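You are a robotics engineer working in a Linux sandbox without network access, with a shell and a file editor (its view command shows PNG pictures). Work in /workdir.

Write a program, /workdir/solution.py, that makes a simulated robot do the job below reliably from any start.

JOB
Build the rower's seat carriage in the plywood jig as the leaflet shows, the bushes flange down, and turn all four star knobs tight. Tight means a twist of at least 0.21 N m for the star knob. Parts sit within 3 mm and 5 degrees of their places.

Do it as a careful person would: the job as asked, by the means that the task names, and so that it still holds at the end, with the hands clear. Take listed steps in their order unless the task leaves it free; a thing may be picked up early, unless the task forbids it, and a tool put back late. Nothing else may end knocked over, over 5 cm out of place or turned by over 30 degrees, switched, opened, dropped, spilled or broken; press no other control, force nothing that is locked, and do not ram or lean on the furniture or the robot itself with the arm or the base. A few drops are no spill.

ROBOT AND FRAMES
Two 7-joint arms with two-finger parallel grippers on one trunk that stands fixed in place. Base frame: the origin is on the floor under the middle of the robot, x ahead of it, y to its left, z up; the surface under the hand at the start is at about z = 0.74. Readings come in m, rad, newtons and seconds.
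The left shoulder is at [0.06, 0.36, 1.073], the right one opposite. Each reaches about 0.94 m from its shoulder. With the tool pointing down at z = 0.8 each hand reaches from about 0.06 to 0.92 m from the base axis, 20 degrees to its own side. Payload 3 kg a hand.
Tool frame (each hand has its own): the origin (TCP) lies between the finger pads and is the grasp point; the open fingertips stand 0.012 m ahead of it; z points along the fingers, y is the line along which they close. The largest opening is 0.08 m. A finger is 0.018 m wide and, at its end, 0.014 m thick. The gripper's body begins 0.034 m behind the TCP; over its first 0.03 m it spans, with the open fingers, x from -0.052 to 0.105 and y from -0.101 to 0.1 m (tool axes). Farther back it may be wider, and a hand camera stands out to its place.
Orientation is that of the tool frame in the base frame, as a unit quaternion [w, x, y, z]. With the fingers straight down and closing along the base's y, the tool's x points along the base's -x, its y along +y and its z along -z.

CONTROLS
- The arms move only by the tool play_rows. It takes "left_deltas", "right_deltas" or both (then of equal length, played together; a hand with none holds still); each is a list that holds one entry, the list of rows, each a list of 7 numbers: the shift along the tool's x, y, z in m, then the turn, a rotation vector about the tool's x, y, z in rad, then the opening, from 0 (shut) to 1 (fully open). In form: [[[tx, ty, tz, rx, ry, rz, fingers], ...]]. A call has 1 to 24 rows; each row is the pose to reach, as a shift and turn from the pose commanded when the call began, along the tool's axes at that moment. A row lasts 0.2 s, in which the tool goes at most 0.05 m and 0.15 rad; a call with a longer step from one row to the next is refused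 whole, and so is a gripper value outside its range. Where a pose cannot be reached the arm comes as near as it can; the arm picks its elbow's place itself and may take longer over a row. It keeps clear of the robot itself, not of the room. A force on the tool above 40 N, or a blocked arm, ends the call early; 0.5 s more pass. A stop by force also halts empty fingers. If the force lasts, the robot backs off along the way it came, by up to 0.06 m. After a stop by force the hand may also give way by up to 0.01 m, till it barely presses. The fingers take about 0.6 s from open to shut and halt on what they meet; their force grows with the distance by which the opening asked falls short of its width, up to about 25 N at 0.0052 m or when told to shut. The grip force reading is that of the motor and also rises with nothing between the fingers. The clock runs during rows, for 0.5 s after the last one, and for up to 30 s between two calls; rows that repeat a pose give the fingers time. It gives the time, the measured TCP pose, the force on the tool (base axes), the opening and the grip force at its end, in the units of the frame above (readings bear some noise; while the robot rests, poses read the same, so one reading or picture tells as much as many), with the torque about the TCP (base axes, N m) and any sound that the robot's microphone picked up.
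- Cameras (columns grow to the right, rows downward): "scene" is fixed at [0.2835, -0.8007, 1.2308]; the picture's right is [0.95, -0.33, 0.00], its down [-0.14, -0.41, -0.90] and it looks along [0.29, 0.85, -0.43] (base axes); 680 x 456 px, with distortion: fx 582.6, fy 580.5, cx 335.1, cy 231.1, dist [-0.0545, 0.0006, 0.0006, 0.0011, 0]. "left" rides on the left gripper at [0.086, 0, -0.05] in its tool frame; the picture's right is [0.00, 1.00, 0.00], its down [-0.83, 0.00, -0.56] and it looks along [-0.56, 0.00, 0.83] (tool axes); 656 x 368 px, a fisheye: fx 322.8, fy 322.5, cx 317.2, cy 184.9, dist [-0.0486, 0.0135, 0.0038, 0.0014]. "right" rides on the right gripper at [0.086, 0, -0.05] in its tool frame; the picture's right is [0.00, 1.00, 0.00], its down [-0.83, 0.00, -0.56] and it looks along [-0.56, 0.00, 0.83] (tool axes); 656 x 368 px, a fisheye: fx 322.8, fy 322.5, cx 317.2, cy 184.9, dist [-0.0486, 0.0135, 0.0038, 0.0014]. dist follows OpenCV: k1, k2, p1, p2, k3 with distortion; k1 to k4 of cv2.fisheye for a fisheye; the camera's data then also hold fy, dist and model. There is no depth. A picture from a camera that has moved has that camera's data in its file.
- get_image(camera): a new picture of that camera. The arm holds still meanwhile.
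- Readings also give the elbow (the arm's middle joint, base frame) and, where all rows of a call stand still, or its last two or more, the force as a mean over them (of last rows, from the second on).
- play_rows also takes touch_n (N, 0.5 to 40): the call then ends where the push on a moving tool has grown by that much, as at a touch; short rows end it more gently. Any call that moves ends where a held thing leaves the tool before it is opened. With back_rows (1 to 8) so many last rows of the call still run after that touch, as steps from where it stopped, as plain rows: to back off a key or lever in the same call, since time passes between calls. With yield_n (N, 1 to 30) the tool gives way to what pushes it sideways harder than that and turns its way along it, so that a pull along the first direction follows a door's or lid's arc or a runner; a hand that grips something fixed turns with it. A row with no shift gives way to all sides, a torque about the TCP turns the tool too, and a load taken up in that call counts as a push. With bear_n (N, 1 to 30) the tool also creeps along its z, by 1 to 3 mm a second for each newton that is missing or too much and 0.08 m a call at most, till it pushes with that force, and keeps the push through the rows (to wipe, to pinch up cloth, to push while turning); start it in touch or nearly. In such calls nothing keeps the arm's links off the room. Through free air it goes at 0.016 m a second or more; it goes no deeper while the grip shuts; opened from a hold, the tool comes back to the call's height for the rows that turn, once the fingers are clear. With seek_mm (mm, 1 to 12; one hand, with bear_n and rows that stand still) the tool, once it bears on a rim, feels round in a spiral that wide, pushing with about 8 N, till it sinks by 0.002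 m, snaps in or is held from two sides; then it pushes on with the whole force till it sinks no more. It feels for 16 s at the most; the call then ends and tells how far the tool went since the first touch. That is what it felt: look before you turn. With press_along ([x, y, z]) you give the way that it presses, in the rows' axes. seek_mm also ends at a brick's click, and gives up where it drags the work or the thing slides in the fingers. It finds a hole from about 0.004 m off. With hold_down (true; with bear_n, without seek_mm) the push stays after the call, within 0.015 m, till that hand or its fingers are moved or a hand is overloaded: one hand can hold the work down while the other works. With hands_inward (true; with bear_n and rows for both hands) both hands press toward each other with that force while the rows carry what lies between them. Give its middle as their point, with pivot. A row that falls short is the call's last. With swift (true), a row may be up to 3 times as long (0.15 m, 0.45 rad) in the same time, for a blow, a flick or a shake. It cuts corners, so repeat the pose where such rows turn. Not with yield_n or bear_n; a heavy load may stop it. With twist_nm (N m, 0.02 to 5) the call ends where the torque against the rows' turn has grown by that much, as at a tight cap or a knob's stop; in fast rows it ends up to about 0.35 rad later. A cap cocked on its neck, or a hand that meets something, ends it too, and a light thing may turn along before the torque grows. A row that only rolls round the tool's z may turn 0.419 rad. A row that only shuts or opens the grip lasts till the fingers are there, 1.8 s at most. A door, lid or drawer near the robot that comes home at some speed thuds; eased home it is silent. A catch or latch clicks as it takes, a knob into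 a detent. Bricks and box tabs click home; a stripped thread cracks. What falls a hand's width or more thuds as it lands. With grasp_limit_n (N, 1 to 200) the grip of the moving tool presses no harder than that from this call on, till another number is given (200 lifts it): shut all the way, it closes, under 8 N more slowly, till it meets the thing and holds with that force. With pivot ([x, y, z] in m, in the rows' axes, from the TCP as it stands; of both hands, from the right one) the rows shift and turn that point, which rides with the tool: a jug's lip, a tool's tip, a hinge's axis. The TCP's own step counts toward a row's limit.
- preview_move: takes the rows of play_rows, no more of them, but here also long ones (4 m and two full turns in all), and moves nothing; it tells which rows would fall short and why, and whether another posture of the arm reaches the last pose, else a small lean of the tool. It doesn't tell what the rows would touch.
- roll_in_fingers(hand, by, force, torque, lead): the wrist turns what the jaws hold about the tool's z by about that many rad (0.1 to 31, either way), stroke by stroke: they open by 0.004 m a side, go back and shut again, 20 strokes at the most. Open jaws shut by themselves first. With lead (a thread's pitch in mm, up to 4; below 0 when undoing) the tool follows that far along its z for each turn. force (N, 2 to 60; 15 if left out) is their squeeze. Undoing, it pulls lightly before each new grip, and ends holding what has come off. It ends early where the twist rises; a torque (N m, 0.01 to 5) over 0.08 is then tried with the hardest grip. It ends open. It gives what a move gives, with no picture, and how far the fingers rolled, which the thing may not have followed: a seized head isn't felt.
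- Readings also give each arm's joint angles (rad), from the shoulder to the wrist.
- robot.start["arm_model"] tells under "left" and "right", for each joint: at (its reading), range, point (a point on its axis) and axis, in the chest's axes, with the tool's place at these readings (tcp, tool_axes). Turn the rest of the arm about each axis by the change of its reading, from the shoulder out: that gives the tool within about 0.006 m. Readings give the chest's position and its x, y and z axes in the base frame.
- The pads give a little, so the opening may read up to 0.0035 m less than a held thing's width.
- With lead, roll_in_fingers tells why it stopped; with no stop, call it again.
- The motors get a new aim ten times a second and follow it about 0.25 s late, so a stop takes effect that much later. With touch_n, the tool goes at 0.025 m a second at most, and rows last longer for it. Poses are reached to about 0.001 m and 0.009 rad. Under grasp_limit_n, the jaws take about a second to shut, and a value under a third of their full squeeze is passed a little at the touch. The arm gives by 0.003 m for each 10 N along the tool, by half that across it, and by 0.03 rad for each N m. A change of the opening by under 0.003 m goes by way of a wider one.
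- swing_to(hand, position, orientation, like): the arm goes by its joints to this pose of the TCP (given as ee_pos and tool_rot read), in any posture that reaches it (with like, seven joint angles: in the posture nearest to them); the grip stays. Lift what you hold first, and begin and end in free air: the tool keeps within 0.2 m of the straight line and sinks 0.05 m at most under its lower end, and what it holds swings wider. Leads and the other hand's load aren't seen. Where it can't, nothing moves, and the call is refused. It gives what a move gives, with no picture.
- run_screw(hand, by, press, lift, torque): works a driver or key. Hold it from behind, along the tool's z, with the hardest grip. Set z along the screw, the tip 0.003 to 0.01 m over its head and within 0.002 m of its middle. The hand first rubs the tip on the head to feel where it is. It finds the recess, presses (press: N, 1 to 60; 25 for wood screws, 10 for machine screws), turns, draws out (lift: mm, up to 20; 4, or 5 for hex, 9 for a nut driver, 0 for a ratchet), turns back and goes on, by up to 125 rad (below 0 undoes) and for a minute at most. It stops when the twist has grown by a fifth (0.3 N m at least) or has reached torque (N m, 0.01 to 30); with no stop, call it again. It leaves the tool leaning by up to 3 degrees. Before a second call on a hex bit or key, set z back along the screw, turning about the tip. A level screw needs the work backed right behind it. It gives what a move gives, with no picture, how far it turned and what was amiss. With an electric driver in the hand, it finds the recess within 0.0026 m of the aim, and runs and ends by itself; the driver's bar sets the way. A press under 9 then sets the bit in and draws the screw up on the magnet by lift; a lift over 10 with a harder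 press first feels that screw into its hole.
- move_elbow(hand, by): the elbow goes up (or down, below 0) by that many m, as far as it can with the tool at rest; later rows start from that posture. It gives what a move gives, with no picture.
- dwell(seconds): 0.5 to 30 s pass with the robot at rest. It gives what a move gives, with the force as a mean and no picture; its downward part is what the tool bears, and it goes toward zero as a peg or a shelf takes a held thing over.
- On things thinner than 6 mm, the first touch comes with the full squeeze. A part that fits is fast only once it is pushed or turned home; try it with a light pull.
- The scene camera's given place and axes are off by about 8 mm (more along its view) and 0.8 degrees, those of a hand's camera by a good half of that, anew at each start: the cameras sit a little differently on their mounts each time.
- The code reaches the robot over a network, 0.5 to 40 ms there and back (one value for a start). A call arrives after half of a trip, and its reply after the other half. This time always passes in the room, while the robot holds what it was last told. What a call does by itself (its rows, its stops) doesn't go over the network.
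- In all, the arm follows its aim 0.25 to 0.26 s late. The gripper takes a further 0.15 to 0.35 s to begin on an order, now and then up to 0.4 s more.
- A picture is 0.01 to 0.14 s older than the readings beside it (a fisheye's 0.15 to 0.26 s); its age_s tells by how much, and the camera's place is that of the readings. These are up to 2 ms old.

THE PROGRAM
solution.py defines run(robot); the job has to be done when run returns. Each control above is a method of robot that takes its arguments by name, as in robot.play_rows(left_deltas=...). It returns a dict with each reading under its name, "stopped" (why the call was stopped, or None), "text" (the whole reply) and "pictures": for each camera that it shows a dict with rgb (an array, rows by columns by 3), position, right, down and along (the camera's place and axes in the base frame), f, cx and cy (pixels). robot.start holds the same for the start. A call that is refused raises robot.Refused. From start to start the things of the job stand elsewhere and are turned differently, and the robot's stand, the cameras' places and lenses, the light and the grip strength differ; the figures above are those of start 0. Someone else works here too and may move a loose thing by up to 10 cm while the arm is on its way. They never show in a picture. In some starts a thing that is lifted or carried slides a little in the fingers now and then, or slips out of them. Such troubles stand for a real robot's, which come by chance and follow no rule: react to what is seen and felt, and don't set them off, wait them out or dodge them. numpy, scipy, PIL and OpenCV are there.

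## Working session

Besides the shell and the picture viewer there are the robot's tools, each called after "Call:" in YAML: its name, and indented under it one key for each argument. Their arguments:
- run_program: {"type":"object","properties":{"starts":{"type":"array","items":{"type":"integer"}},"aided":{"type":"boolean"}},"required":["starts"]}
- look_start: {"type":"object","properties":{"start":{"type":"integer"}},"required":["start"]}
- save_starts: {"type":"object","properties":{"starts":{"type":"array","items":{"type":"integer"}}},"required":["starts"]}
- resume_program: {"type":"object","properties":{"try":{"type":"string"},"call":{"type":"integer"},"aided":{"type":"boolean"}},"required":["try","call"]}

Start 0 reads:
clock: 0.0
left_ee_pos: [0.5913, 0.3515, 1.0349]
left_tool_rot: [0.0, 0.0, 1.0, 0.0]
left_ft_force: [-0.8, -0.7, 0.1]
left_ft_torque: [0.01, 0.04, 0.0]
left_opening: 0.0798
left_gripper_force: 0.0
left_joint angles: [0.019, -0.009, -0.002, 2.176, 0.0, 0.974, 0.017]
left_elbow: [0.1396, 0.357, 1.3873]
right_ee_pos: [0.5708, -0.1847, 1.071]
right_tool_rot: [0.0, 0.0, 1.0, 0.0]
right_ft_force: [0.1, -0.9, -0.8]
right_ft_torque: [0.0, 0.01, -0.02]
right_opening: 0.08
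right_gripper_force: 0.0
right_joint angles: [0.257, -0.021, 0.073, 2.094, 0.002, 1.068, 0.328]
right_elbow: [0.1321, -0.3351, 1.3917]
chest position: [-0.0, 0.0002, 1.0729]
chest axes: [[1.0, 0.0004, 0.0], [-0.0004, 1.0, 0.0], [0.0, 0.0, 1.0]]
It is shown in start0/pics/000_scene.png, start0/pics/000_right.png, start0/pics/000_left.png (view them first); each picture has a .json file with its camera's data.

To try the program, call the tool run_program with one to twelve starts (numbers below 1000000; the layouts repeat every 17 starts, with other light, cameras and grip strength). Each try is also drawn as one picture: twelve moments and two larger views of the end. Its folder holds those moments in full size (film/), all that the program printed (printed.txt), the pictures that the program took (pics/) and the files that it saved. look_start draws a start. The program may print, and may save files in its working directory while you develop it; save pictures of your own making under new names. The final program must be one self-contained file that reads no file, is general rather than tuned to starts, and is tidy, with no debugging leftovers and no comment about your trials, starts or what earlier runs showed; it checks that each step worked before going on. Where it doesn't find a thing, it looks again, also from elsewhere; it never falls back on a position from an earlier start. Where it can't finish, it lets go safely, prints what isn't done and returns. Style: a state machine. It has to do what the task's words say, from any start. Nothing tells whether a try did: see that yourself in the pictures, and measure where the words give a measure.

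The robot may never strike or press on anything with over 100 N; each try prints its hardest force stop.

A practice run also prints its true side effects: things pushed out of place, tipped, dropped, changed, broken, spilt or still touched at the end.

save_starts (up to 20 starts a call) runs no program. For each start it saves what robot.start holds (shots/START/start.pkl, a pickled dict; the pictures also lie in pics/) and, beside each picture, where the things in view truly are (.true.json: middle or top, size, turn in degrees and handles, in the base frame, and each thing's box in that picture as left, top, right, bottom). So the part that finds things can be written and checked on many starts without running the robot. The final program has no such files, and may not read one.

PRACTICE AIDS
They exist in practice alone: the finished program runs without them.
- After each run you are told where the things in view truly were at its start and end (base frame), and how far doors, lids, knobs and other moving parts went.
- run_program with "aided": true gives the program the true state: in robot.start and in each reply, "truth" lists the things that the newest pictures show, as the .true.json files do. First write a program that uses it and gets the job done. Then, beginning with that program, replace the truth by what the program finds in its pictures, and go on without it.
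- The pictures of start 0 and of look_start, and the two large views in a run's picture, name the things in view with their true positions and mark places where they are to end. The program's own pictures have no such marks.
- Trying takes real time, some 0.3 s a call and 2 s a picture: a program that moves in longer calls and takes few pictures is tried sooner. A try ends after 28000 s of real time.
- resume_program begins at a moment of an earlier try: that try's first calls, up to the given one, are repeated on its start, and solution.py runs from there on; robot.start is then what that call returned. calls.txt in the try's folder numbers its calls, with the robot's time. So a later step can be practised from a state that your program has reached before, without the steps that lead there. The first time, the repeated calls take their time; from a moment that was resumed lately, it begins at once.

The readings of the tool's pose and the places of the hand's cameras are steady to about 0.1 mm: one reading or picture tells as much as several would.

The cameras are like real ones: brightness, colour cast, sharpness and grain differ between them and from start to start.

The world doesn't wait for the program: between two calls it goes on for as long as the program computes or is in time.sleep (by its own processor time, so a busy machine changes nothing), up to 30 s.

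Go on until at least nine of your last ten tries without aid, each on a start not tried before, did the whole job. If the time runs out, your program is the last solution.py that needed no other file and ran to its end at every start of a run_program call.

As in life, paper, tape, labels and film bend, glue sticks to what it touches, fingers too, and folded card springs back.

```bash
cd /workdir; ls -laR . | head -50; cat start0/pics/*.json; nproc; free -g; python3 -c "import cv2, scipy, numpy; print(cv2.__version__, scipy.__version__, numpy.__version__)"
```

```text
.:
total 16
drwxr-xr-x  4 agent agent 4096 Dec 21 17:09 .
drwxr-xr-x 22 root  root  4096 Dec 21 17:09 ..
drwxr-xr-x  2 agent agent 4096 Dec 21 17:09 pics
drwxr-xr-x  3 agent agent 4096 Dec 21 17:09 start0

./pics:
total 8
drwxr-xr-x 2 agent agent 4096 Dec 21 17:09 .
drwxr-xr-x 4 agent agent 4096 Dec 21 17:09 ..

./start0:
total 12
drwxr-xr-x 3 agent agent 4096 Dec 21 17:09 .
drwxr-xr-x 4 agent agent 4096 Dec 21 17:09 ..
drwxr-xr-x 2 agent agent 4096 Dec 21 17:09 pics

./start0/pics:
total 968
drwxr-xr-x 2 agent agent   4096 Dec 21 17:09 .
drwxr-xr-x 3 agent agent   4096 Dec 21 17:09 ..
-rw-r--r-- 1 agent agent    272 Jan  1  1970 000_left.json
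-rw-r--r-- 1 agent agent 290368 Jan  1  1970 000_left.png
-rw-r--r-- 1 agent agent    273 Jan  1  1970 000_right.json
-rw-r--r-- 1 agent agent 293461 Jan  1  1970 000_right.png
-rw-r--r-- 1 agent agent    277 Jan  1  1970 000_scene.json
-rw-r--r-- 1 agent agent 382665 Jan  1  1970 000_scene.png
{"position": [0.5061, 0.3515, 1.0854], "right": [-0.0021, 1.0, -0.0004], "down": [0.8277, 0.0019, 0.5612], "along": [0.5612, 0.0009, -0.8277], "f": 322.8, "cx": 317.2, "cy": 184.9, "fy": 322.5, "dist": [-0.0486, 0.0135, 0.0038, 0.0014], "model": "fisheye", "age_s": 0.183}{"position": [0.4839, -0.1849, 1.1211], "right": [-0.0019, 1.0, -0.0005], "down": [0.8277, 0.0019, 0.5613], "along": [0.5613, 0.0007, -0.8277], "f": 322.8, "cx": 317.2, "cy": 184.9, "fy": 322.5, "dist": [-0.0486, 0.0135, 0.0038, 0.0014], "model": "fisheye", "age_s": 0.206}{"position": [0.2835, -0.8007, 1.2308], "right": [0.9455, -0.3255, 0.0], "down": [-0.1402, -0.4073, -0.9024], "along": [0.2937, 0.8533, -0.4308], "f": 582.6, "cx": 335.1, "cy": 231.1, "fy": 580.5, "dist": [-0.0545, 0.0006, 0.0006, 0.0011, 0], "model": "radial", "age_s": 0.091}2
               total        used        free      shared  buff/cache   available
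Mem:               3           0           3           0           0           3
Swap:              0           0           0
4.12.0 1.16.1 2.3.5
```

View /workdir/start0/pics/000_scene.png

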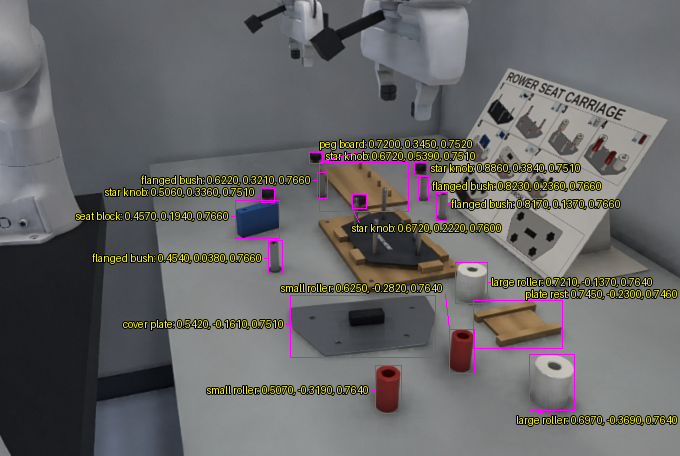

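View /workdir/start0/pics/000_right.png

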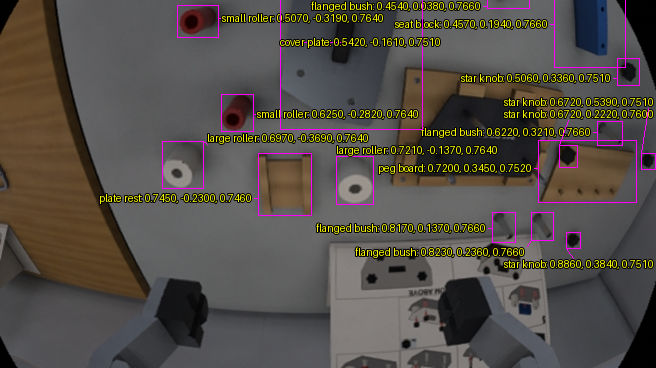

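View /workdir/start0/pics/000_left.png

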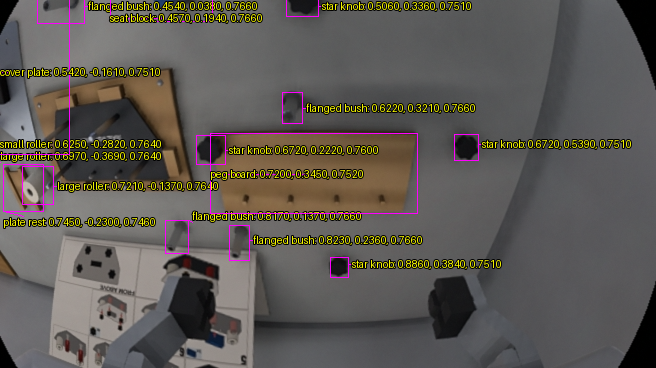

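Call:
save_starts:
  starts: [0,1,2,3,4,5,6,7,8,9,10,11,12,13,14,15,16]

```text
shots/0: start.pkl, pics/000_scene.true.json, pics/000_right.true.json, pics/000_left.true.json
shots/1: start.pkl, pics/000_scene.true.json, pics/000_right.true.json, pics/000_left.true.json
shots/2: start.pkl, pics/000_scene.true.json, pics/000_right.true.json, pics/000_left.true.json
shots/3: start.pkl, pics/000_scene.true.json, pics/000_right.true.json, pics/000_left.true.json
shots/4: start.pkl, pics/000_scene.true.json, pics/000_right.true.json, pics/000_left.true.json
shots/5: start.pkl, pics/000_scene.true.json, pics/000_right.true.json, pics/000_left.true.json
shots/6: start.pkl, pics/000_scene.true.json, pics/000_right.true.json, pics/000_left.true.json
shots/7: start.pkl, pics/000_scene.true.json, pics/000_right.true.json, pics/000_left.true.json
shots/8: start.pkl, pics/000_scene.true.json, pics/000_right.true.json, pics/000_left.true.json
shots/9: start.pkl, pics/000_scene.true.json, pics/000_right.true.json, pics/000_left.true.json
shots/10: start.pkl, pics/000_scene.true.json, pics/000_right.true.json, pics/000_left.true.json
shots/11: start.pkl, pics/000_scene.true.json, pics/000_right.true.json, pics/000_left.true.json
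shots/12: start.pkl, pics/000_scene.true.json, pics/000_right.true.json, pics/000_left.true.json
shots/13: start.pkl, pics/000_scene.true.json, pics/000_right.true.json, pics/000_left.true.json
shots/14: start.pkl, pics/000_scene.true.json, pics/000_right.true.json, pics/000_left.true.json
shots/15: start.pkl, pics/000_scene.true.json, pics/000_right.true.json, pics/000_left.true.json
shots/16: start.pkl, pics/000_scene.true.json, pics/000_right.true.json, pics/000_left.true.json
```

```bash
cd /workdir; ls -R shots | head -30; cat shots/0/pics/*scene*.true.json
```

```text
shots:
0
1
10
11
12
13
14
15
16
2
3
4
5
6
7
8
9

shots/0:
pics
start.pkl

shots/0/pics:
000_left.json
000_left.png
000_left.true.json
000_right.json
000_right.png
000_right.true.json
{"time_s": 0.0, "things": [{"name": "flanged bush", "centre": [0.817, 0.137, 0.766], "size": [0.022, 0.022, 0.052], "yaw": -84.0, "tilt": 0, "foot_top_z": [0.74, 0.792], "box": [436, 192, 447, 220]}, {"name": "large roller", "centre": [0.721, -0.137, 0.764], "size": [0.044, 0.044, 0.049], "yaw": -103.0, "tilt": 0, "foot_top_z": [0.74, 0.789], "box": [455, 262, 487, 303]}, {"name": "flanged bush", "centre": [0.823, 0.236, 0.766], "size": [0.022, 0.022, 0.052], "yaw": -45.0, "tilt": 0, "foot_top_z": [0.74, 0.792], "box": [418, 176, 428, 201]}, {"name": "large roller", "centre": [0.697, -0.369, 0.764], "size": [0.044, 0.044, 0.049], "yaw": -116.0, "tilt": 0, "foot_top_z": [0.74, 0.789], "box": [529, 354, 574, 410]}, {"name": "flanged bush", "centre": [0.622, 0.321, 0.766], "size": [0.022, 0.022, 0.052], "yaw": -81.0, "tilt": 0, "foot_top_z": [0.74, 0.792], "box": [317, 172, 327, 198]}, {"name": "small roller", "centre": [0.507, -0.319, 0.764], "size": [0.028, 0.028, 0.049], "yaw": 84.0, "tilt": 0, "foot_top_z": [0.74, 0.789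], "box": [375, 365, 401, 413]}, {"name": "flanged bush", "centre": [0.454, 0.038, 0.766], "size": [0.022, 0.022, 0.052], "yaw": -142.0, "tilt": 0, "foot_top_z": [0.74, 0.792], "box": [268, 240, 282, 273]}, {"name": "small roller", "centre": [0.625, -0.282, 0.764], "size": [0.028, 0.028, 0.049], "yaw": 167.0, "tilt": 0, "foot_top_z": [0.74, 0.789], "box": [449, 329, 474, 373]}, {"name": "seat block", "centre": [0.457, 0.194, 0.766], "size": [0.08, 0.022, 0.051], "yaw": 17.0, "tilt": 0, "foot_top_z": [0.74, 0.791], "box": [235, 200, 279, 238]}, {"name": "cover plate", "centre": [0.542, -0.161, 0.751], "size": [0.21, 0.12, 0.022], "yaw": -8.0, "tilt": 0, "foot_top_z": [0.74, 0.762], "box": [290, 295, 435, 357]}, {"name": "star knob", "centre": [0.672, 0.222, 0.76], "size": [0.032, 0.029, 0.022], "yaw": 9.0, "tilt": 0, "foot_top_z": [0.749, 0.771], "box": [352, 194, 366, 208]}, {"name": "star knob", "centre": [0.886, 0.384, 0.751], "size": [0.032, 0.029, 0.022], "yaw": -174.0, "tilt": 0, "foot_top_z": [0.74, 0.762], "box": [414, 162, 427, 175]}, {"name": "star knob", "centre": [0.672, 0.539, 0.751], "size": [0.032, 0.029, 0.022], "yaw": 143.0, "tilt": 0, "foot_top_z": [0.74, 0.762], "box": [309, 152, 322, 163]}, {"name": "star knob", "centre": [0.506, 0.336, 0.751], "size": [0.032, 0.029, 0.022], "yaw": -163.0, "tilt": 0, "foot_top_z": [0.74, 0.762], "box": [261, 188, 274, 202]}, {"name": "peg board", "centre": [0.72, 0.345, 0.752], "size": [0.25, 0.12, 0.024], "yaw": -90.0, "tilt": 0, "foot_top_z": [0.74, 0.764], "box": [319, 162, 408, 211]}, {"name": "plate rest", "centre": [0.745, -0.23, 0.746], "size": [0.072, 0.1, 0.012], "yaw": -90.0, "tilt": 0, "foot_top_z": [0.74, 0.752], "box": [473, 300, 562, 348]}]}
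```

```bash
cd /workdir; cat > show.py <<'E'
import json,sys,pickle
for s in range(17):
    seen={}
    for c in ['scene','left','right']:
        d=json.load(open(f'shots/{s}/pics/000_{c}.true.json'))
        for t in d['things']:
            seen[(t['name'],tuple(t['centre']))]=t
        ks=[k for k in d if k not in('things','time_s')]
        if ks: print(ks)
    print('--',s)
    for k in sorted(seen):
        t=seen[k]; print('  ',t['name'],t['centre'],t['size'],t['yaw'],t['tilt'],{a:b for a,b in t.items() if a not in('name','centre','size','yaw','tilt','box','foot_top_z')} or '')
E
python3 show.py | head -120; python3 -c "
import pickle
d=pickle.load(open('shots/0/start.pkl','rb'))
for k,v in d.items():
    if k!='pictures': print(k,v)
print({k:{a:(b if a!='rgb' else b.shape) for a,b in v.items()} for k,v in d['pictures'].items()})
"
```

```text
-- 0
   cover plate [0.542, -0.161, 0.751] [0.21, 0.12, 0.022] -8.0 0 
   flanged bush [0.454, 0.038, 0.766] [0.022, 0.022, 0.052] -142.0 0 
   flanged bush [0.622, 0.321, 0.766] [0.022, 0.022, 0.052] -81.0 0 
   flanged bush [0.817, 0.137, 0.766] [0.022, 0.022, 0.052] -84.0 0 
   flanged bush [0.823, 0.236, 0.766] [0.022, 0.022, 0.052] -45.0 0 
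   large roller [0.697, -0.369, 0.764] [0.044, 0.044, 0.049] -116.0 0 
   large roller [0.721, -0.137, 0.764] [0.044, 0.044, 0.049] -103.0 0 
   peg board [0.72, 0.345, 0.752] [0.25, 0.12, 0.024] -90.0 0 
   plate rest [0.745, -0.23, 0.746] [0.072, 0.1, 0.012] -90.0 0 
   seat block [0.457, 0.194, 0.766] [0.08, 0.022, 0.051] 17.0 0 
   small roller [0.507, -0.319, 0.764] [0.028, 0.028, 0.049] 84.0 0 
   small roller [0.625, -0.282, 0.764] [0.028, 0.028, 0.049] 167.0 0 
   star knob [0.506, 0.336, 0.751] [0.032, 0.029, 0.022] -163.0 0 
   star knob [0.672, 0.222, 0.76] [0.032, 0.029, 0.022] 9.0 0 
   star knob [0.672, 0.539, 0.751] [0.032, 0.029, 0.022] 143.0 0 
   star knob [0.886, 0.384, 0.751] [0.032, 0.029, 0.022] -174.0 0 
-- 1
   axle plate [0.607, 0.1, 0.789] [0.21, 0.12, 0.074] -90.0 0 
   cover plate [0.703, -0.219, 0.763] [0.21, 0.12, 0.022] -62.0 0 
   flanged bush [0.536, 0.6, 0.766] [0.022, 0.022, 0.052] -65.0 0 
   flanged bush [0.653, 0.473, 0.775] [0.022, 0.022, 0.052] -17.0 0 
   flanged bush [0.706, 0.231, 0.766] [0.022, 0.022, 0.052] 95.0 0 
   flanged bush [0.734, 0.169, 0.766] [0.022, 0.022, 0.052] 94.0 0 
   large roller [0.459, -0.21, 0.764] [0.044, 0.044, 0.049] -127.0 0 
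   large roller [0.777, 0.044, 0.764] [0.044, 0.044, 0.049] -3.0 0 
   plate rest [0.684, -0.234, 0.746] [0.072, 0.1, 0.012] -76.0 0 
   seat block [0.489, 0.306, 0.766] [0.08, 0.022, 0.051] 89.0 0 
   small roller [0.388, 0.044, 0.764] [0.028, 0.028, 0.049] -177.0 0 
   small roller [0.415, -0.017, 0.764] [0.028, 0.028, 0.049] -21.0 0 
   star knob [0.482, 0.407, 0.751] [0.032, 0.029, 0.022] -32.0 0 
   star knob [0.562, 0.522, 0.751] [0.032, 0.029, 0.022] 105.0 0 
   star knob [0.612, 0.348, 0.76] [0.032, 0.029, 0.022] -71.0 0 
   star knob [0.777, 0.269, 0.751] [0.032, 0.029, 0.022] 17.0 0 
-- 2
   axle plate [0.657, 0.0, 0.789] [0.21, 0.12, 0.074] -90.0 0 
   cover plate [0.888, -0.34, 0.76] [0.21, 0.12, 0.022] 80.0 6 
   flanged bush [0.717, 0.266, 0.775] [0.022, 0.022, 0.052] -42.0 0 
   flanged bush [0.719, 0.473, 0.766] [0.022, 0.022, 0.052] 8.0 0 
   flanged bush [0.777, 0.082, 0.766] [0.022, 0.022, 0.052] -139.0 0 
   flanged bush [0.816, 0.416, 0.766] [0.022, 0.022, 0.052] 151.0 0 
   large roller [0.502, -0.122, 0.764] [0.044, 0.044, 0.049] 12.0 0 
   large roller [0.72, -0.461, 0.764] [0.044, 0.044, 0.049] 87.0 0 
   peg board [0.695, 0.284, 0.752] [0.25, 0.12, 0.024] -94.0 0 
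   seat block [0.583, 0.268, 0.766] [0.08, 0.022, 0.051] -75.0 0 
   small roller [0.505, -0.218, 0.764] [0.028, 0.028, 0.049] -140.0 0 
   small roller [0.589, -0.236, 0.764] [0.028, 0.028, 0.049] 75.0 0 
   star knob [0.701, 0.182, 0.76] [0.032, 0.029, 0.022] -12.0 0 
   star knob [0.791, -0.008, 0.751] [0.032, 0.029, 0.022] -128.0 0 
   star knob [0.805, 0.173, 0.751] [0.032, 0.029, 0.022] 10.0 0 
   star knob [0.807, 0.24, 0.751] [0.032, 0.029, 0.022] -134.0 0 
-- 3
   axle plate [0.657, 0.05, 0.789] [0.21, 0.12, 0.074] -90.0 0 
   cover plate [0.864, -0.308, 0.76] [0.21, 0.12, 0.022] -84.0 9 
   flanged bush [0.454, 0.273, 0.766] [0.022, 0.022, 0.052] 119.0 0 
   flanged bush [0.542, 0.221, 0.766] [0.022, 0.022, 0.052] -99.0 0 
   flanged bush [0.783, 0.561, 0.766] [0.022, 0.022, 0.052] 88.0 0 
   flanged bush [0.83, 0.079, 0.766] [0.022, 0.022, 0.052] 63.0 0 
   large roller [0.482, -0.115, 0.764] [0.044, 0.044, 0.049] 13.0 0 
   large roller [0.764, -0.155, 0.764] [0.044, 0.044, 0.049] 83.0 0 
   peg board [0.72, 0.345, 0.752] [0.25, 0.12, 0.024] -90.0 0 
   seat block [0.798, -0.045, 0.766] [0.08, 0.022, 0.051] 45.0 0 
   small roller [0.625, -0.435, 0.764] [0.028, 0.028, 0.049] 80.0 0 
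   small roller [0.644, -0.21, 0.764] [0.028, 0.028, 0.049] -179.0 0 
   star knob [0.554, 0.349, 0.751] [0.032, 0.029, 0.022] -67.0 0 
   star knob [0.664, 0.52, 0.751] [0.032, 0.029, 0.022] -81.0 0 
   star knob [0.714, 0.443, 0.76] [0.032, 0.029, 0.022] 111.0 0 
   star knob [0.85, 0.361, 0.751] [0.032, 0.029, 0.022] -109.0 0 
-- 4
   axle plate [0.607, 0.05, 0.789] [0.21, 0.12, 0.074] -90.0 0 
   cover plate [0.64, -0.174, 0.758] [0.21, 0.12, 0.022] 161.0 5 
   flanged bush [0.501, 0.382, 0.766] [0.022, 0.022, 0.052] -6.0 0 
   flanged bush [0.559, 0.292, 0.766] [0.022, 0.022, 0.052] -98.0 0 
   flanged bush [0.627, 0.242, 0.775] [0.022, 0.022, 0.052] -116.0 0 
   flanged bush [0.748, 0.499, 0.766] [0.022, 0.022, 0.052] 17.0 0 
   large roller [0.477, 0.008, 0.764] [0.044, 0.044, 0.049] -43.0 0 
   large roller [0.748, -0.029, 0.764] [0.044, 0.044, 0.049] -120.0 0 
   peg board [0.67, 0.345, 0.752] [0.25, 0.12, 0.024] -90.0 0 
   seat block [0.424, 0.143, 0.766] [0.08, 0.022, 0.051] 49.0 0 
   small roller [0.394, -0.074, 0.764] [0.028, 0.028, 0.049] -163.0 0 
   small roller [0.509, -0.49, 0.764] [0.028, 0.028, 0.049] 94.0 0 
   star knob [0.455, 0.299, 0.751] [0.032, 0.029, 0.022] -8.0 0 
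   star knob [0.478, 0.238, 0.751] [0.032, 0.029, 0.022] -151.0 0 
   star knob [0.769, 0.157, 0.751] [0.032, 0.029, 0.022] -6.0 0 
   star knob [0.827, 0.34, 0.751] [0.032, 0.029, 0.022] -13.0 0 
-- 5
   cover plate [0.673, -0.278, 0.76] [0.21, 0.12, 0.022] -43.0 6 
   flanged bush [0.698, 0.567, 0.766] [0.022, 0.022, 0.052] 118.0 0 
   flanged bush [0.711, 0.235, 0.748] [0.022, 0.022, 0.052] 11.0 94 
   flanged bush [0.744, 0.146, 0.766] [0.022, 0.022, 0.052] -98.0 0 
   flanged bush [0.783, 0.214, 0.766] [0.022, 0.022, 0.052] -120.0 0 
   large roller [0.415, 0.104, 0.764] [0.044, 0.044, 0.049] 48.0 0 
   large roller [0.496, -0.084, 0.764] [0.044, 0.044, 0.049] 128.0 0 
   peg board [0.67, 0.395, 0.752] [0.25, 0.12, 0.024] -90.0 0 
   plate rest [0.625, -0.219, 0.746] [0.072, 0.1, 0.012] -86.0 0 
   seat block [0.533, 0.35, 0.766] [0.08, 0.022, 0.051] 148.0 0 
   small roller [0.42, -0.085, 0.764] [0.028, 0.028, 0.049] 169.0 0 
   small roller [0.737, 0.02, 0.764] [0.028, 0.028, 0.049] -116.0 0 
   star knob [0.53, 0.441, 0.751] [0.032, 0.029, 0.022] -49.0 0 
   star knob [0.646, 0.33, 0.76] [0.032, 0.029, 0.022] -109.0 0 
   star knob [0.661, 0.254, 0.754] [0.032, 0.029, 0.022] -1.0 44 
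   star knob [0.787, 0.375, 0.751] [0.032, 0.029, 0.022] -164.0 0 
-- 6
   cover plate [0.676, -0.291, 0.76] [0.21, 0.12, 0.022] -175.0 8 
   flanged bush [0.453, 0.019, 0.766] [0.022, 0.022, 0.052] 24.0 0 
   flanged bush [0.477, 0.341, 0.766] [0.022, 0.022, 0.052] -93.0 0 
   flanged bush [0.637, 0.262, 0.775] [0.022, 0.022, 0.052] 18.0 0 
   flanged bush [0.78, -0.095, 0.766] [0.022, 0.022, 0.052] 67.0 0 
   large roller [0.369, -0.217, 0.764] [0.044, 0.044, 0.049] 43.0 0 
   large roller [0.44, -0.045, 0.764] [0.044, 0.044, 0.049] -109.0 0 
   peg board [0.68, 0.194, 0.752] [0.25, 0.12, 0.024] -97.0 0 
   plate rest [0.725, -0.342, 0.746] [0.072, 0.1, 0.012] -83.0 0 
   seat block [0.526, 0.105, 0.766] [0.08, 0.022, 0.051] 90.0 0 
   small roller [0.481, -0.389, 0.764] [0.028, 0.028, 0.049] -5.0 0 
   small roller [0.684, -0.542, 0.764] [0.028, 0.028, 0.049] -81.0 0 
   star knob [0.728, -0.042, 0.751] [0.032, 0.029, 0.022] -179.0 0 
   star knob [0.731, -0.1, 0.751] [0.032, 0.029, 0.022] 92.0 0 
   star knob [0.779, -0.03, 0.751] [0.032, 0.029, 0.022] 78.0 0 
   star knob [0.791, 0.281, 0.751] [0.032, 0.029, 0.022] -19.0 0 
-- 7
stopped None
text clock: 0.0
left_ee_pos: [0.5913, 0.3515, 1.0349]
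left_tool_rot: [0.0, 0.0, 1.0, 0.0]
left_ft_force: [-0.8, -0.7, 0.1]
left_ft_torque: [0.01, 0.04, 0.0]
left_opening: 0.0798
left_gripper_force: 0.0
left_joint angles: [0.019, -0.009, -0.002, 2.176, 0.0, 0.974, 0.017]
left_elbow: [0.1396, 0.357, 1.3873]
right_ee_pos: [0.5708, -0.1847, 1.071]
right_tool_rot: [0.0, 0.0, 1.0, 0.0]
right_ft_force: [0.1, -0.9, -0.8]
right_ft_torque: [0.0, 0.01, -0.02]
right_opening: 0.08
right_gripper_force: 0.0
right_joint angles: [0.257, -0.021, 0.073, 2.094, 0.002, 1.068, 0.328]
right_elbow: [0.1321, -0.3351, 1.3917]
chest position: [-0.0, 0.0002, 1.0729]
chest axes: [[1.0, 0.0004, 0.0], [-0.0004, 1.0, 0.0], [0.0, 0.0, 1.0]]
clock 0.0
left_ee_pos [0.5913, 0.3515, 1.0349]
left_tool_rot [0.0, 0.0, 1.0, 0.0]
left_ft_force [-0.8, -0.7, 0.1]
left_ft_torque [0.01, 0.04, 0.0]
left_opening 0.0798
left_gripper_force 0.0
left_joint angles [0.019, -0.009, -0.002, 2.176, 0.0, 0.974, 0.017]
left_elbow [0.1396, 0.357, 1.3873]
right_ee_pos [0.5708, -0.1847, 1.071]
right_tool_rot [0.0, 0.0, 1.0, 0.0]
right_ft_force [0.1, -0.9, -0.8]
right_ft_torque [0.0, 0.01, -0.02]
right_opening 0.08
right_gripper_force 0.0
right_joint angles [0.257, -0.021, 0.073, 2.094, 0.002, 1.068, 0.328]
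right_elbow [0.1321, -0.3351, 1.3917]
chest position [-0.0, 0.0002, 1.0729]
chest axes [[1.0, 0.0004, 0.0], [-0.0004, 1.0, 0.0], [0.0, 0.0, 1.0]]
arm_model {'left': {'at': [0.01833, -0.00873, -0.00192, 2.17712, 0.0, 0.9732, 0.01693], 'range': [[-2.86234, 2.86234], [-1.72788, 1.72788], [-2.86234, 2.86234], [0.10472, 3.03687], [-2.86234, 2.86234], [-0.57596, 3.12414], [-3.64774, 2.07694]], 'point': [[0.06, 0.36, 0.0], [0.06, 0.36, 0.0], [0.0572, 0.36, 0.316], [0.1397, 0.3587, 0.3167], [0.5036, 0.3527, 0.1689], [0.5036, 0.3527, 0.1689], [0.5916, 0.3512, 0.0619]], 'axis': [[0.0, 0.0, -1.0], [0.0183, 0.9998, 0.0], [0.0087, -0.0002, -1.0], [0.0165, 0.9999, 0.0], [-0.8266, 0.0137, 0.5626], [0.0165, 0.9999, 0.0], [-0.0001, 0.0, 1.0]], 'slides': [False, False, False, False, False, False, False], 'tcp': [0.5916, 0.3512, -0.0381], 'tool_axes': [[-1.0, -0.0004, -0.0001], [-0.0004, 1.0, 0.0], [0.0001, 0.0, -1.0]]}, 'right': {'at': [0.25726, -0.02147, 0.07278, 2.09509, 0.00175, 1.06779, 0.32865], 'range': [[-2.86234, 2.86234], [-1.72788, 1.72788], [-2.86234, 2.86234], [0.10472, 3.03687], [-2.86234, 2.86234], [-0.57596, 3.12414], [-3.64774, 2.07694]], 'point': [[0.06, -0.36, 0.0], [0.06, -0.36, 0.0], [0.0535, -0.3617, 0.3159], [0.1315, -0.335, 0.3177], [0.4875, -0.2133, 0.2049], [0.4875, -0.2133, 0.2049], [0.5708, -0.1848, 0.0979]], 'axis': [[0.0, 0.0, 1.0], [-0.2544, 0.9671, 0.0], [-0.0207, -0.0054, 0.9998], [-0.324, 0.9461, -0.0016], [0.8292, 0.2831, -0.482], [-0.3232, 0.9463, 0.0], [0.0001, 0.0, -1.0]], 'slides': [False, False, False, False, False, False, False], 'tcp': [0.5708, -0.1848, -0.0021], 'tool_axes': [[-1.0, -0.0004, -0.0001], [-0.0004, 1.0, 0.0], [0.0001, 0.0, -1.0]]}}
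{'scene': {'position': array([ 0.2835, -0.8007,  1.2308]), 'right': array([ 0.9455, -0.3255,  0.    ]), 'down': array([-0.1402, -0.4073, -0.9024]), 'along': array([ 0.2937,  0.8533, -0.4308]), 'f': 582.6, 'cx': 335.1, 'cy': 231.1, 'fy': 580.5, 'dist': array([-0.0545,  0.0006,  0.0006,  0.0011,  0.    ]), 'model': 'radial', 'age_s': 0.091, 'rgb': (456, 680, 3)}, 'right': {'position': array([ 0.4839, -0.1849,  1.1211]), 'right': array([-1.9e-03,  1.0e+00, -5.0e-04]), 'down': array([0.8277, 0.0019, 0.5613]), 'along': array([ 5.613e-01,  7.000e-04, -8.277e-01]), 'f': 322.8, 'cx': 317.2, 'cy': 184.9, 'fy': 322.5, 'dist': array([-0.0486,  0.0135,  0.0038,  0.0014]), 'model': 'fisheye', 'age_s': 0.206, 'rgb': (368, 656, 3)}, 'left': {'position': array([0.5061, 0.3515, 1.0854]), 'right': array([-2.1e-03,  1.0e+00, -4.0e-04]), 'down': array([0.8277, 0.0019, 0.5612]), 'along': array([ 0.5612,  0.0009, -0.8277]), 'f': 322.8, 'cx': 317.2, 'cy': 184.9, 'fy': 322.5, 'dist': array([-0.0486,  0.0135,  0.0038,  0.0014]), 'model': 'fisheye', 'age_s': 0.183, 'rgb': (368, 656, 3)}}Traceback (most recent call last):
  File "/workdir/show.py", line 12, in <module>
    t=seen[k]; print('  ',t['name'],t['centre'],t['size'],t['yaw'],t['tilt'],{a:b for a,b in t.items() if a not in('name','centre','size','yaw','tilt','box','foot_top_z')} or '')
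               ~~~~~^^^^^^^^^^^^^^^^^^^^^^^^^^^^^^^^^^^^^^^^^^^^^^^^^^^^^^^^^^^^^^^^^^^^^^^^^^^^^^^^^^^^^^^^^^^^^^^^^^^^^^^^^^^^^^^^^^^^^^^^^^^^^^^^^^^^^^^^^^^^^^^^^^^^^^^^^^^^^^
BrokenPipeError: [Errno 32] Broken pipe
```

```bash
cd /workdir; python3 -c "
import cv2,numpy as np
ims=[cv2.imread(f'shots/{s}/pics/000_scene.png') for s in range(17)]
for k in range(3):
    sub=ims[k*6:k*6+6]
    while len(sub)<6: sub.append(np.zeros_like(ims[0]))
    cv2.imwrite(f'pics/scenes{k}.png',np.vstack([np.hstack(sub[i*2:i*2+2]) for i in range(3)]))
im=ims[0]
cv2.imwrite('pics/leaf0.png',cv2.resize(im[50:290,430:680],None,fx=5,fy=5,interpolation=cv2.INTER_CUBIC))
"
```

```text
(no output)
```

View /workdir/pics/scenes0.png

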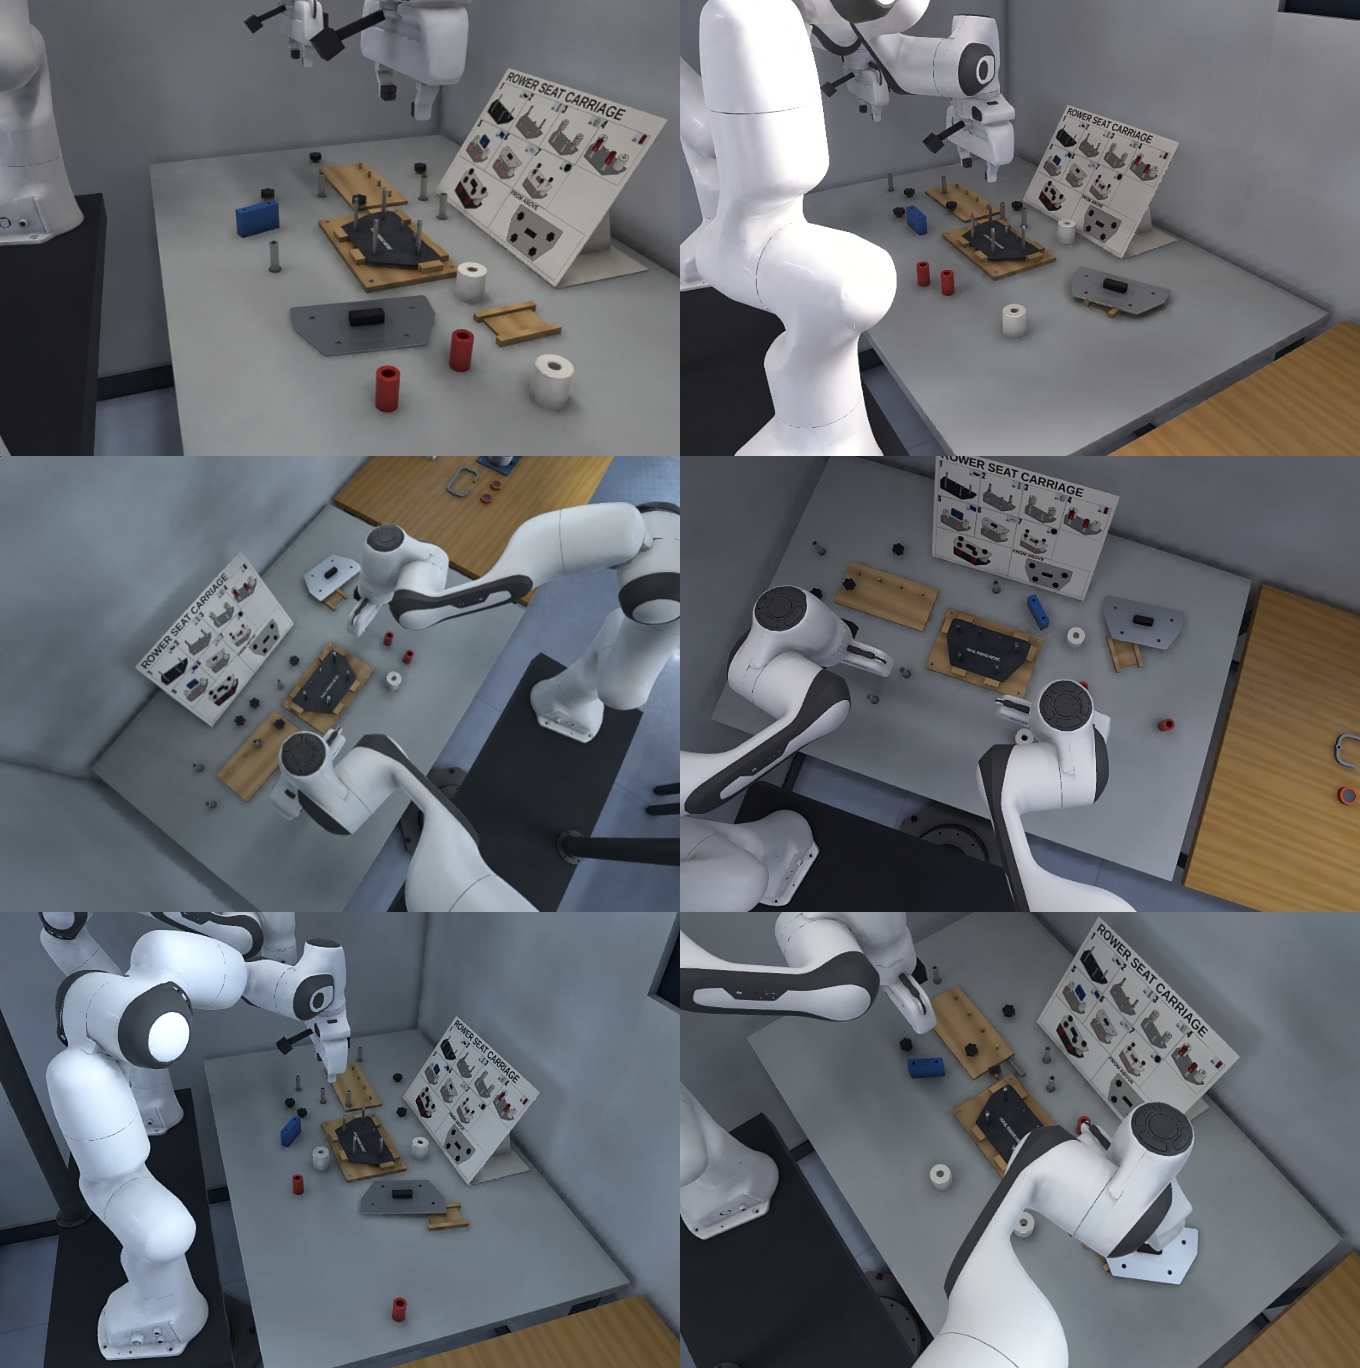

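View /workdir/pics/leaf0.png

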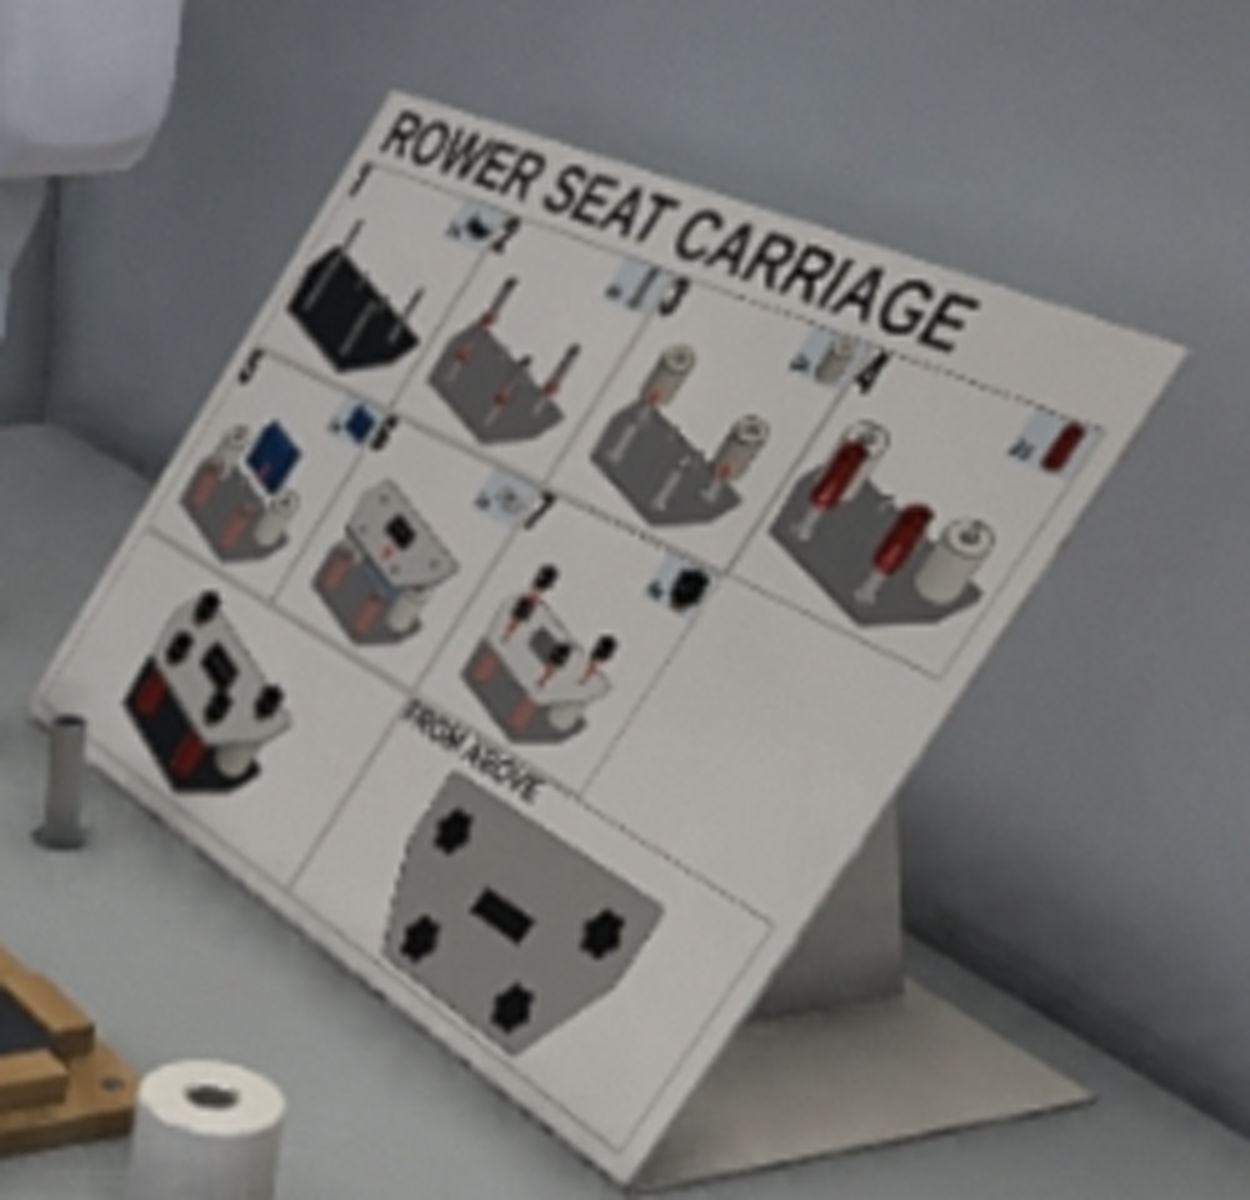

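```bash
cd /workdir; python3 - <<'E'
import json,pickle
for s in range(7,17):
    seen={}
    for c in ['scene','left','right']:
        d=json.load(open(f'shots/{s}/pics/000_{c}.true.json'))
        for t in d['things']:
            seen[(t['name'],tuple(t['centre']))]=t
    st=pickle.load(open(f'shots/{s}/start.pkl','rb'))
    print('--',s,st['left_ee_pos'],st['right_ee_pos'],st['chest position'],st['left_tool_rot'],st['right_tool_rot'])
    print('; '.join(f"{seen[k]['name'][:7]} {seen[k]['centre']}"+(f" y{seen[k]['yaw']:.0f}" if seen[k]['name'][:4] in('cove','seat','axle','peg ','plat') else '')+(f" TILT{seen[k]['tilt']}" if seen[k]['tilt'] else '') for k in sorted(seen)))
E
```

```text
-- 7 [0.6464, 0.1687, 1.0934] [0.5133, -0.2374, 1.1] [-0.0002, 0.0001, 1.073] [0.0, 0.0, 1.0, 0.0] [0.0, 0.0, 1.0, 0.0]
axle pl [0.707, -0.05, 0.789] y-90; cover p [0.841, -0.335, 0.763] y90; flanged [0.532, 0.152, 0.766]; flanged [0.582, 0.063, 0.766]; flanged [0.631, 0.164, 0.766]; flanged [0.649, 0.395, 0.748] TILT94; large r [0.567, -0.33, 0.764]; large r [0.629, -0.433, 0.764]; peg boa [0.741, 0.286, 0.752] y-95; seat bl [0.508, 0.05, 0.766] y-149; small r [0.582, -0.211, 0.764]; small r [0.702, -0.333, 0.764]; star kn [0.583, -0.036, 0.751]; star kn [0.589, 0.226, 0.751]; star kn [0.849, 0.019, 0.751]; star kn [0.944, 0.349, 0.751]
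-- 8 [0.5337, 0.2198, 1.0194] [0.6567, -0.1762, 1.0922] [0.0, -0.0001, 1.0728] [0.0, 0.0, 1.0, 0.0] [0.0, 0.0, 1.0, 0.0]
axle pl [0.707, 0.1, 0.789] y-90; cover p [0.733, -0.391, 0.751] y177; flanged [0.592, 0.466, 0.766]; flanged [0.68, 0.251, 0.766]; flanged [0.77, 0.593, 0.766]; flanged [0.841, 0.099, 0.766]; large r [0.574, 0.201, 0.764]; large r [0.719, -0.088, 0.764]; plate r [0.795, -0.18, 0.746] y-90; seat bl [0.559, 0.333, 0.766] y136; small r [0.459, -0.102, 0.764]; small r [0.683, -0.226, 0.764]; star kn [0.653, 0.351, 0.751]; star kn [0.68, 0.56, 0.751]; star kn [0.817, -0.056, 0.751]; star kn [0.91, 0.504, 0.751]
-- 9 [0.4709, 0.276, 1.0748] [0.5115, -0.2167, 1.0072] [0.0002, 0.0, 1.0731] [0.0, 0.0, 1.0, 0.0] [0.0, 0.0, 1.0, 0.0]
axle pl [0.607, 0.0, 0.789] y-90; cover p [0.813, -0.375, 0.759] y-31 TILT5; flanged [0.48, 0.259, 0.766]; flanged [0.502, 0.198, 0.766]; flanged [0.549, 0.154, 0.766]; flanged [0.575, 0.282, 0.766]; large r [0.493, -0.31, 0.764]; large r [0.742, -0.12, 0.764]; plate r [0.74, -0.307, 0.746] y-82; seat bl [0.568, 0.356, 0.766] y-72; small r [0.436, -0.391, 0.764]; small r [0.607, -0.177, 0.764]; star kn [0.571, 0.212, 0.751]; star kn [0.741, 0.074, 0.751]; star kn [0.772, 0.43, 0.751]; star kn [0.774, 0.184, 0.751]
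-- 10 [0.6127, 0.271, 1.0835] [0.5247, -0.2004, 1.0316] [-0.0, -0.0001, 1.0731] [0.0, 0.0, 1.0, 0.0] [0.0, 0.0, 1.0, 0.0]
axle pl [0.657, 0.05, 0.789] y-90; cover p [0.679, -0.221, 0.763] y-88; flanged [0.536, 0.245, 0.766]; flanged [0.733, 0.282, 0.775]; flanged [0.78, 0.196, 0.766]; flanged [0.825, 0.319, 0.766]; large r [0.794, -0.113, 0.764]; large r [0.832, -0.382, 0.764]; peg boa [0.72, 0.345, 0.752] y-90; seat bl [0.531, 0.178, 0.766] y-42; small r [0.487, -0.032, 0.764]; small r [0.78, -0.257, 0.764]; star kn [0.49, 0.416, 0.751]; star kn [0.715, 0.524, 0.751]; star kn [0.79, 0.076, 0.751]; star kn [0.876, 0.373, 0.751]
-- 11 [0.6342, 0.2652, 1.0158] [0.4778, -0.2071, 1.083] [-0.0, -0.0001, 1.073] [0.0, 0.0, 1.0, 0.0] [0.0, -0.001, 1.0, 0.0]
axle pl [0.607, 0.0, 0.789] y-90; cover p [0.685, -0.245, 0.759] y173 TILT7; flanged [0.448, 0.085, 0.766]; flanged [0.582, 0.16, 0.766]; flanged [0.734, 0.072, 0.766]; flanged [0.818, 0.289, 0.766]; large r [0.442, -0.492, 0.764]; large r [0.756, -0.011, 0.764]; peg boa [0.67, 0.295, 0.752] y-90; seat bl [0.432, 0.205, 0.766] y-104; small r [0.541, -0.34, 0.764]; small r [0.673, -0.418, 0.764]; star kn [0.495, -0.04, 0.751]; star kn [0.507, 0.235, 0.751]; star kn [0.691, 0.284, 0.76]; star kn [0.776, 0.197, 0.751]
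-- 12 [0.504, 0.2885, 1.0068] [0.5233, -0.2352, 1.0337] [-0.0002, -0.0001, 1.073] [0.0, 0.0, 1.0, 0.0] [0.0, 0.0, 1.0, 0.0]
axle pl [0.607, 0.1, 0.789] y-90; cover p [0.755, -0.255, 0.761] y56 TILT6; flanged [0.573, 0.411, 0.766]; flanged [0.72, 0.219, 0.766]; flanged [0.722, 0.109, 0.766]; flanged [0.836, 0.515, 0.766]; large r [0.389, -0.084, 0.764]; large r [0.696, -0.077, 0.764]; peg boa [0.67, 0.395, 0.752] y-90; seat bl [0.497, 0.406, 0.766] y117; small r [0.458, -0.277, 0.764]; small r [0.587, -0.38, 0.764]; star kn [0.685, 0.562, 0.751]; star kn [0.727, 0.163, 0.751]; star kn [0.734, -0.011, 0.751]; star kn [0.779, 0.455, 0.751]
-- 13 [0.5641, 0.2431, 1.0002] [0.5913, -0.2531, 1.0995] [0.0001, 0.0, 1.073] [0.0, 0.0, 1.0, 0.0] [0.0, 0.0, 1.0, 0.0]
axle pl [0.607, 0.1, 0.789] y-90; cover p [0.784, -0.26, 0.759] y-9 TILT7; flanged [0.456, 0.231, 0.766]; flanged [0.591, 0.344, 0.766]; flanged [0.742, 0.167, 0.766]; flanged [0.75, 0.228, 0.766]; large r [0.451, -0.365, 0.764]; large r [0.745, 0.037, 0.764]; peg boa [0.684, 0.399, 0.752] y-90; seat bl [0.549, 0.324, 0.766] y-88; small r [0.407, -0.218, 0.764]; small r [0.523, -0.31, 0.764]; star kn [0.432, 0.097, 0.751]; star kn [0.444, 0.366, 0.751]; star kn [0.695, 0.399, 0.76]; star kn [0.793, 0.433, 0.751]
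-- 14 [0.6636, 0.2191, 1.1022] [0.6012, -0.2991, 1.0673] [-0.0001, 0.0001, 1.0729] [0.0, 0.0, 1.0, 0.0] [0.0, 0.0, 1.0, 0.0]
axle pl [0.607, -0.1, 0.789] y-90; cover p [0.816, -0.45, 0.761] y169 TILT6; flanged [0.397, 0.054, 0.766]; flanged [0.439, 0.226, 0.766]; flanged [0.659, 0.223, 0.775]; flanged [0.826, 0.225, 0.766]; large r [0.422, -0.46, 0.764]; large r [0.481, -0.186, 0.764]; peg boa [0.664, 0.178, 0.752] y-93; seat bl [0.427, -0.077, 0.766] y87; small r [0.707, -0.264, 0.764]; small r [0.739, -0.144, 0.764]; star kn [0.439, 0.0, 0.751]; star kn [0.513, 0.199, 0.751]; star kn [0.702, 0.365, 0.751]; star kn [0.735, -0.037, 0.751]
-- 15 [0.5468, 0.2948, 1.0188] [0.6597, -0.1985, 1.045] [0.0, -0.0001, 1.073] [0.0, 0.0, 1.0, 0.0] [0.0, 0.0, 1.0, 0.0]
cover p [0.657, -0.277, 0.763] y-96; flanged [0.485, 0.329, 0.766]; flanged [0.645, 0.193, 0.775]; flanged [0.664, 0.31, 0.775]; flanged [0.738, 0.474, 0.766]; large r [0.456, -0.217, 0.764]; large r [0.477, -0.365, 0.764]; leaflet [0.888, -0.062, 0.873]; peg boa [0.67, 0.285, 0.752] y-91; seat bl [0.491, 0.063, 0.766] y-64; small r [0.439, -0.031, 0.764]; small r [0.763, -0.357, 0.764]; star kn [0.474, 0.383, 0.751]; star kn [0.654, 0.239, 0.76]; star kn [0.78, 0.291, 0.751]; star kn [0.913, 0.266, 0.751]
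-- 16 [0.5236, 0.2445, 1.0531] [0.539, -0.1676, 1.0229] [0.0, -0.0002, 1.0729] [0.0, 0.0, 1.0, 0.0] [0.0, 0.0, 1.0, 0.0]
axle pl [0.657, -0.05, 0.789] y-90; cover p [0.797, -0.132, 0.757] y-90 TILT6; flanged [0.567, 0.358, 0.766]; flanged [0.665, 0.414, 0.748] TILT94; flanged [0.682, 0.425, 0.766]; flanged [0.886, 0.206, 0.766]; large r [0.644, -0.362, 0.764]; large r [0.803, 0.03, 0.764]; peg boa [0.72, 0.245, 0.752] y-90; seat bl [0.472, 0.121, 0.766] y-87; small r [0.567, -0.344, 0.764]; small r [0.578, -0.227, 0.764]; star kn [0.461, -0.075, 0.751]; star kn [0.548, 0.149, 0.751]; star kn [0.575, 0.22, 0.751]; star kn [0.825, 0.266, 0.751]
```

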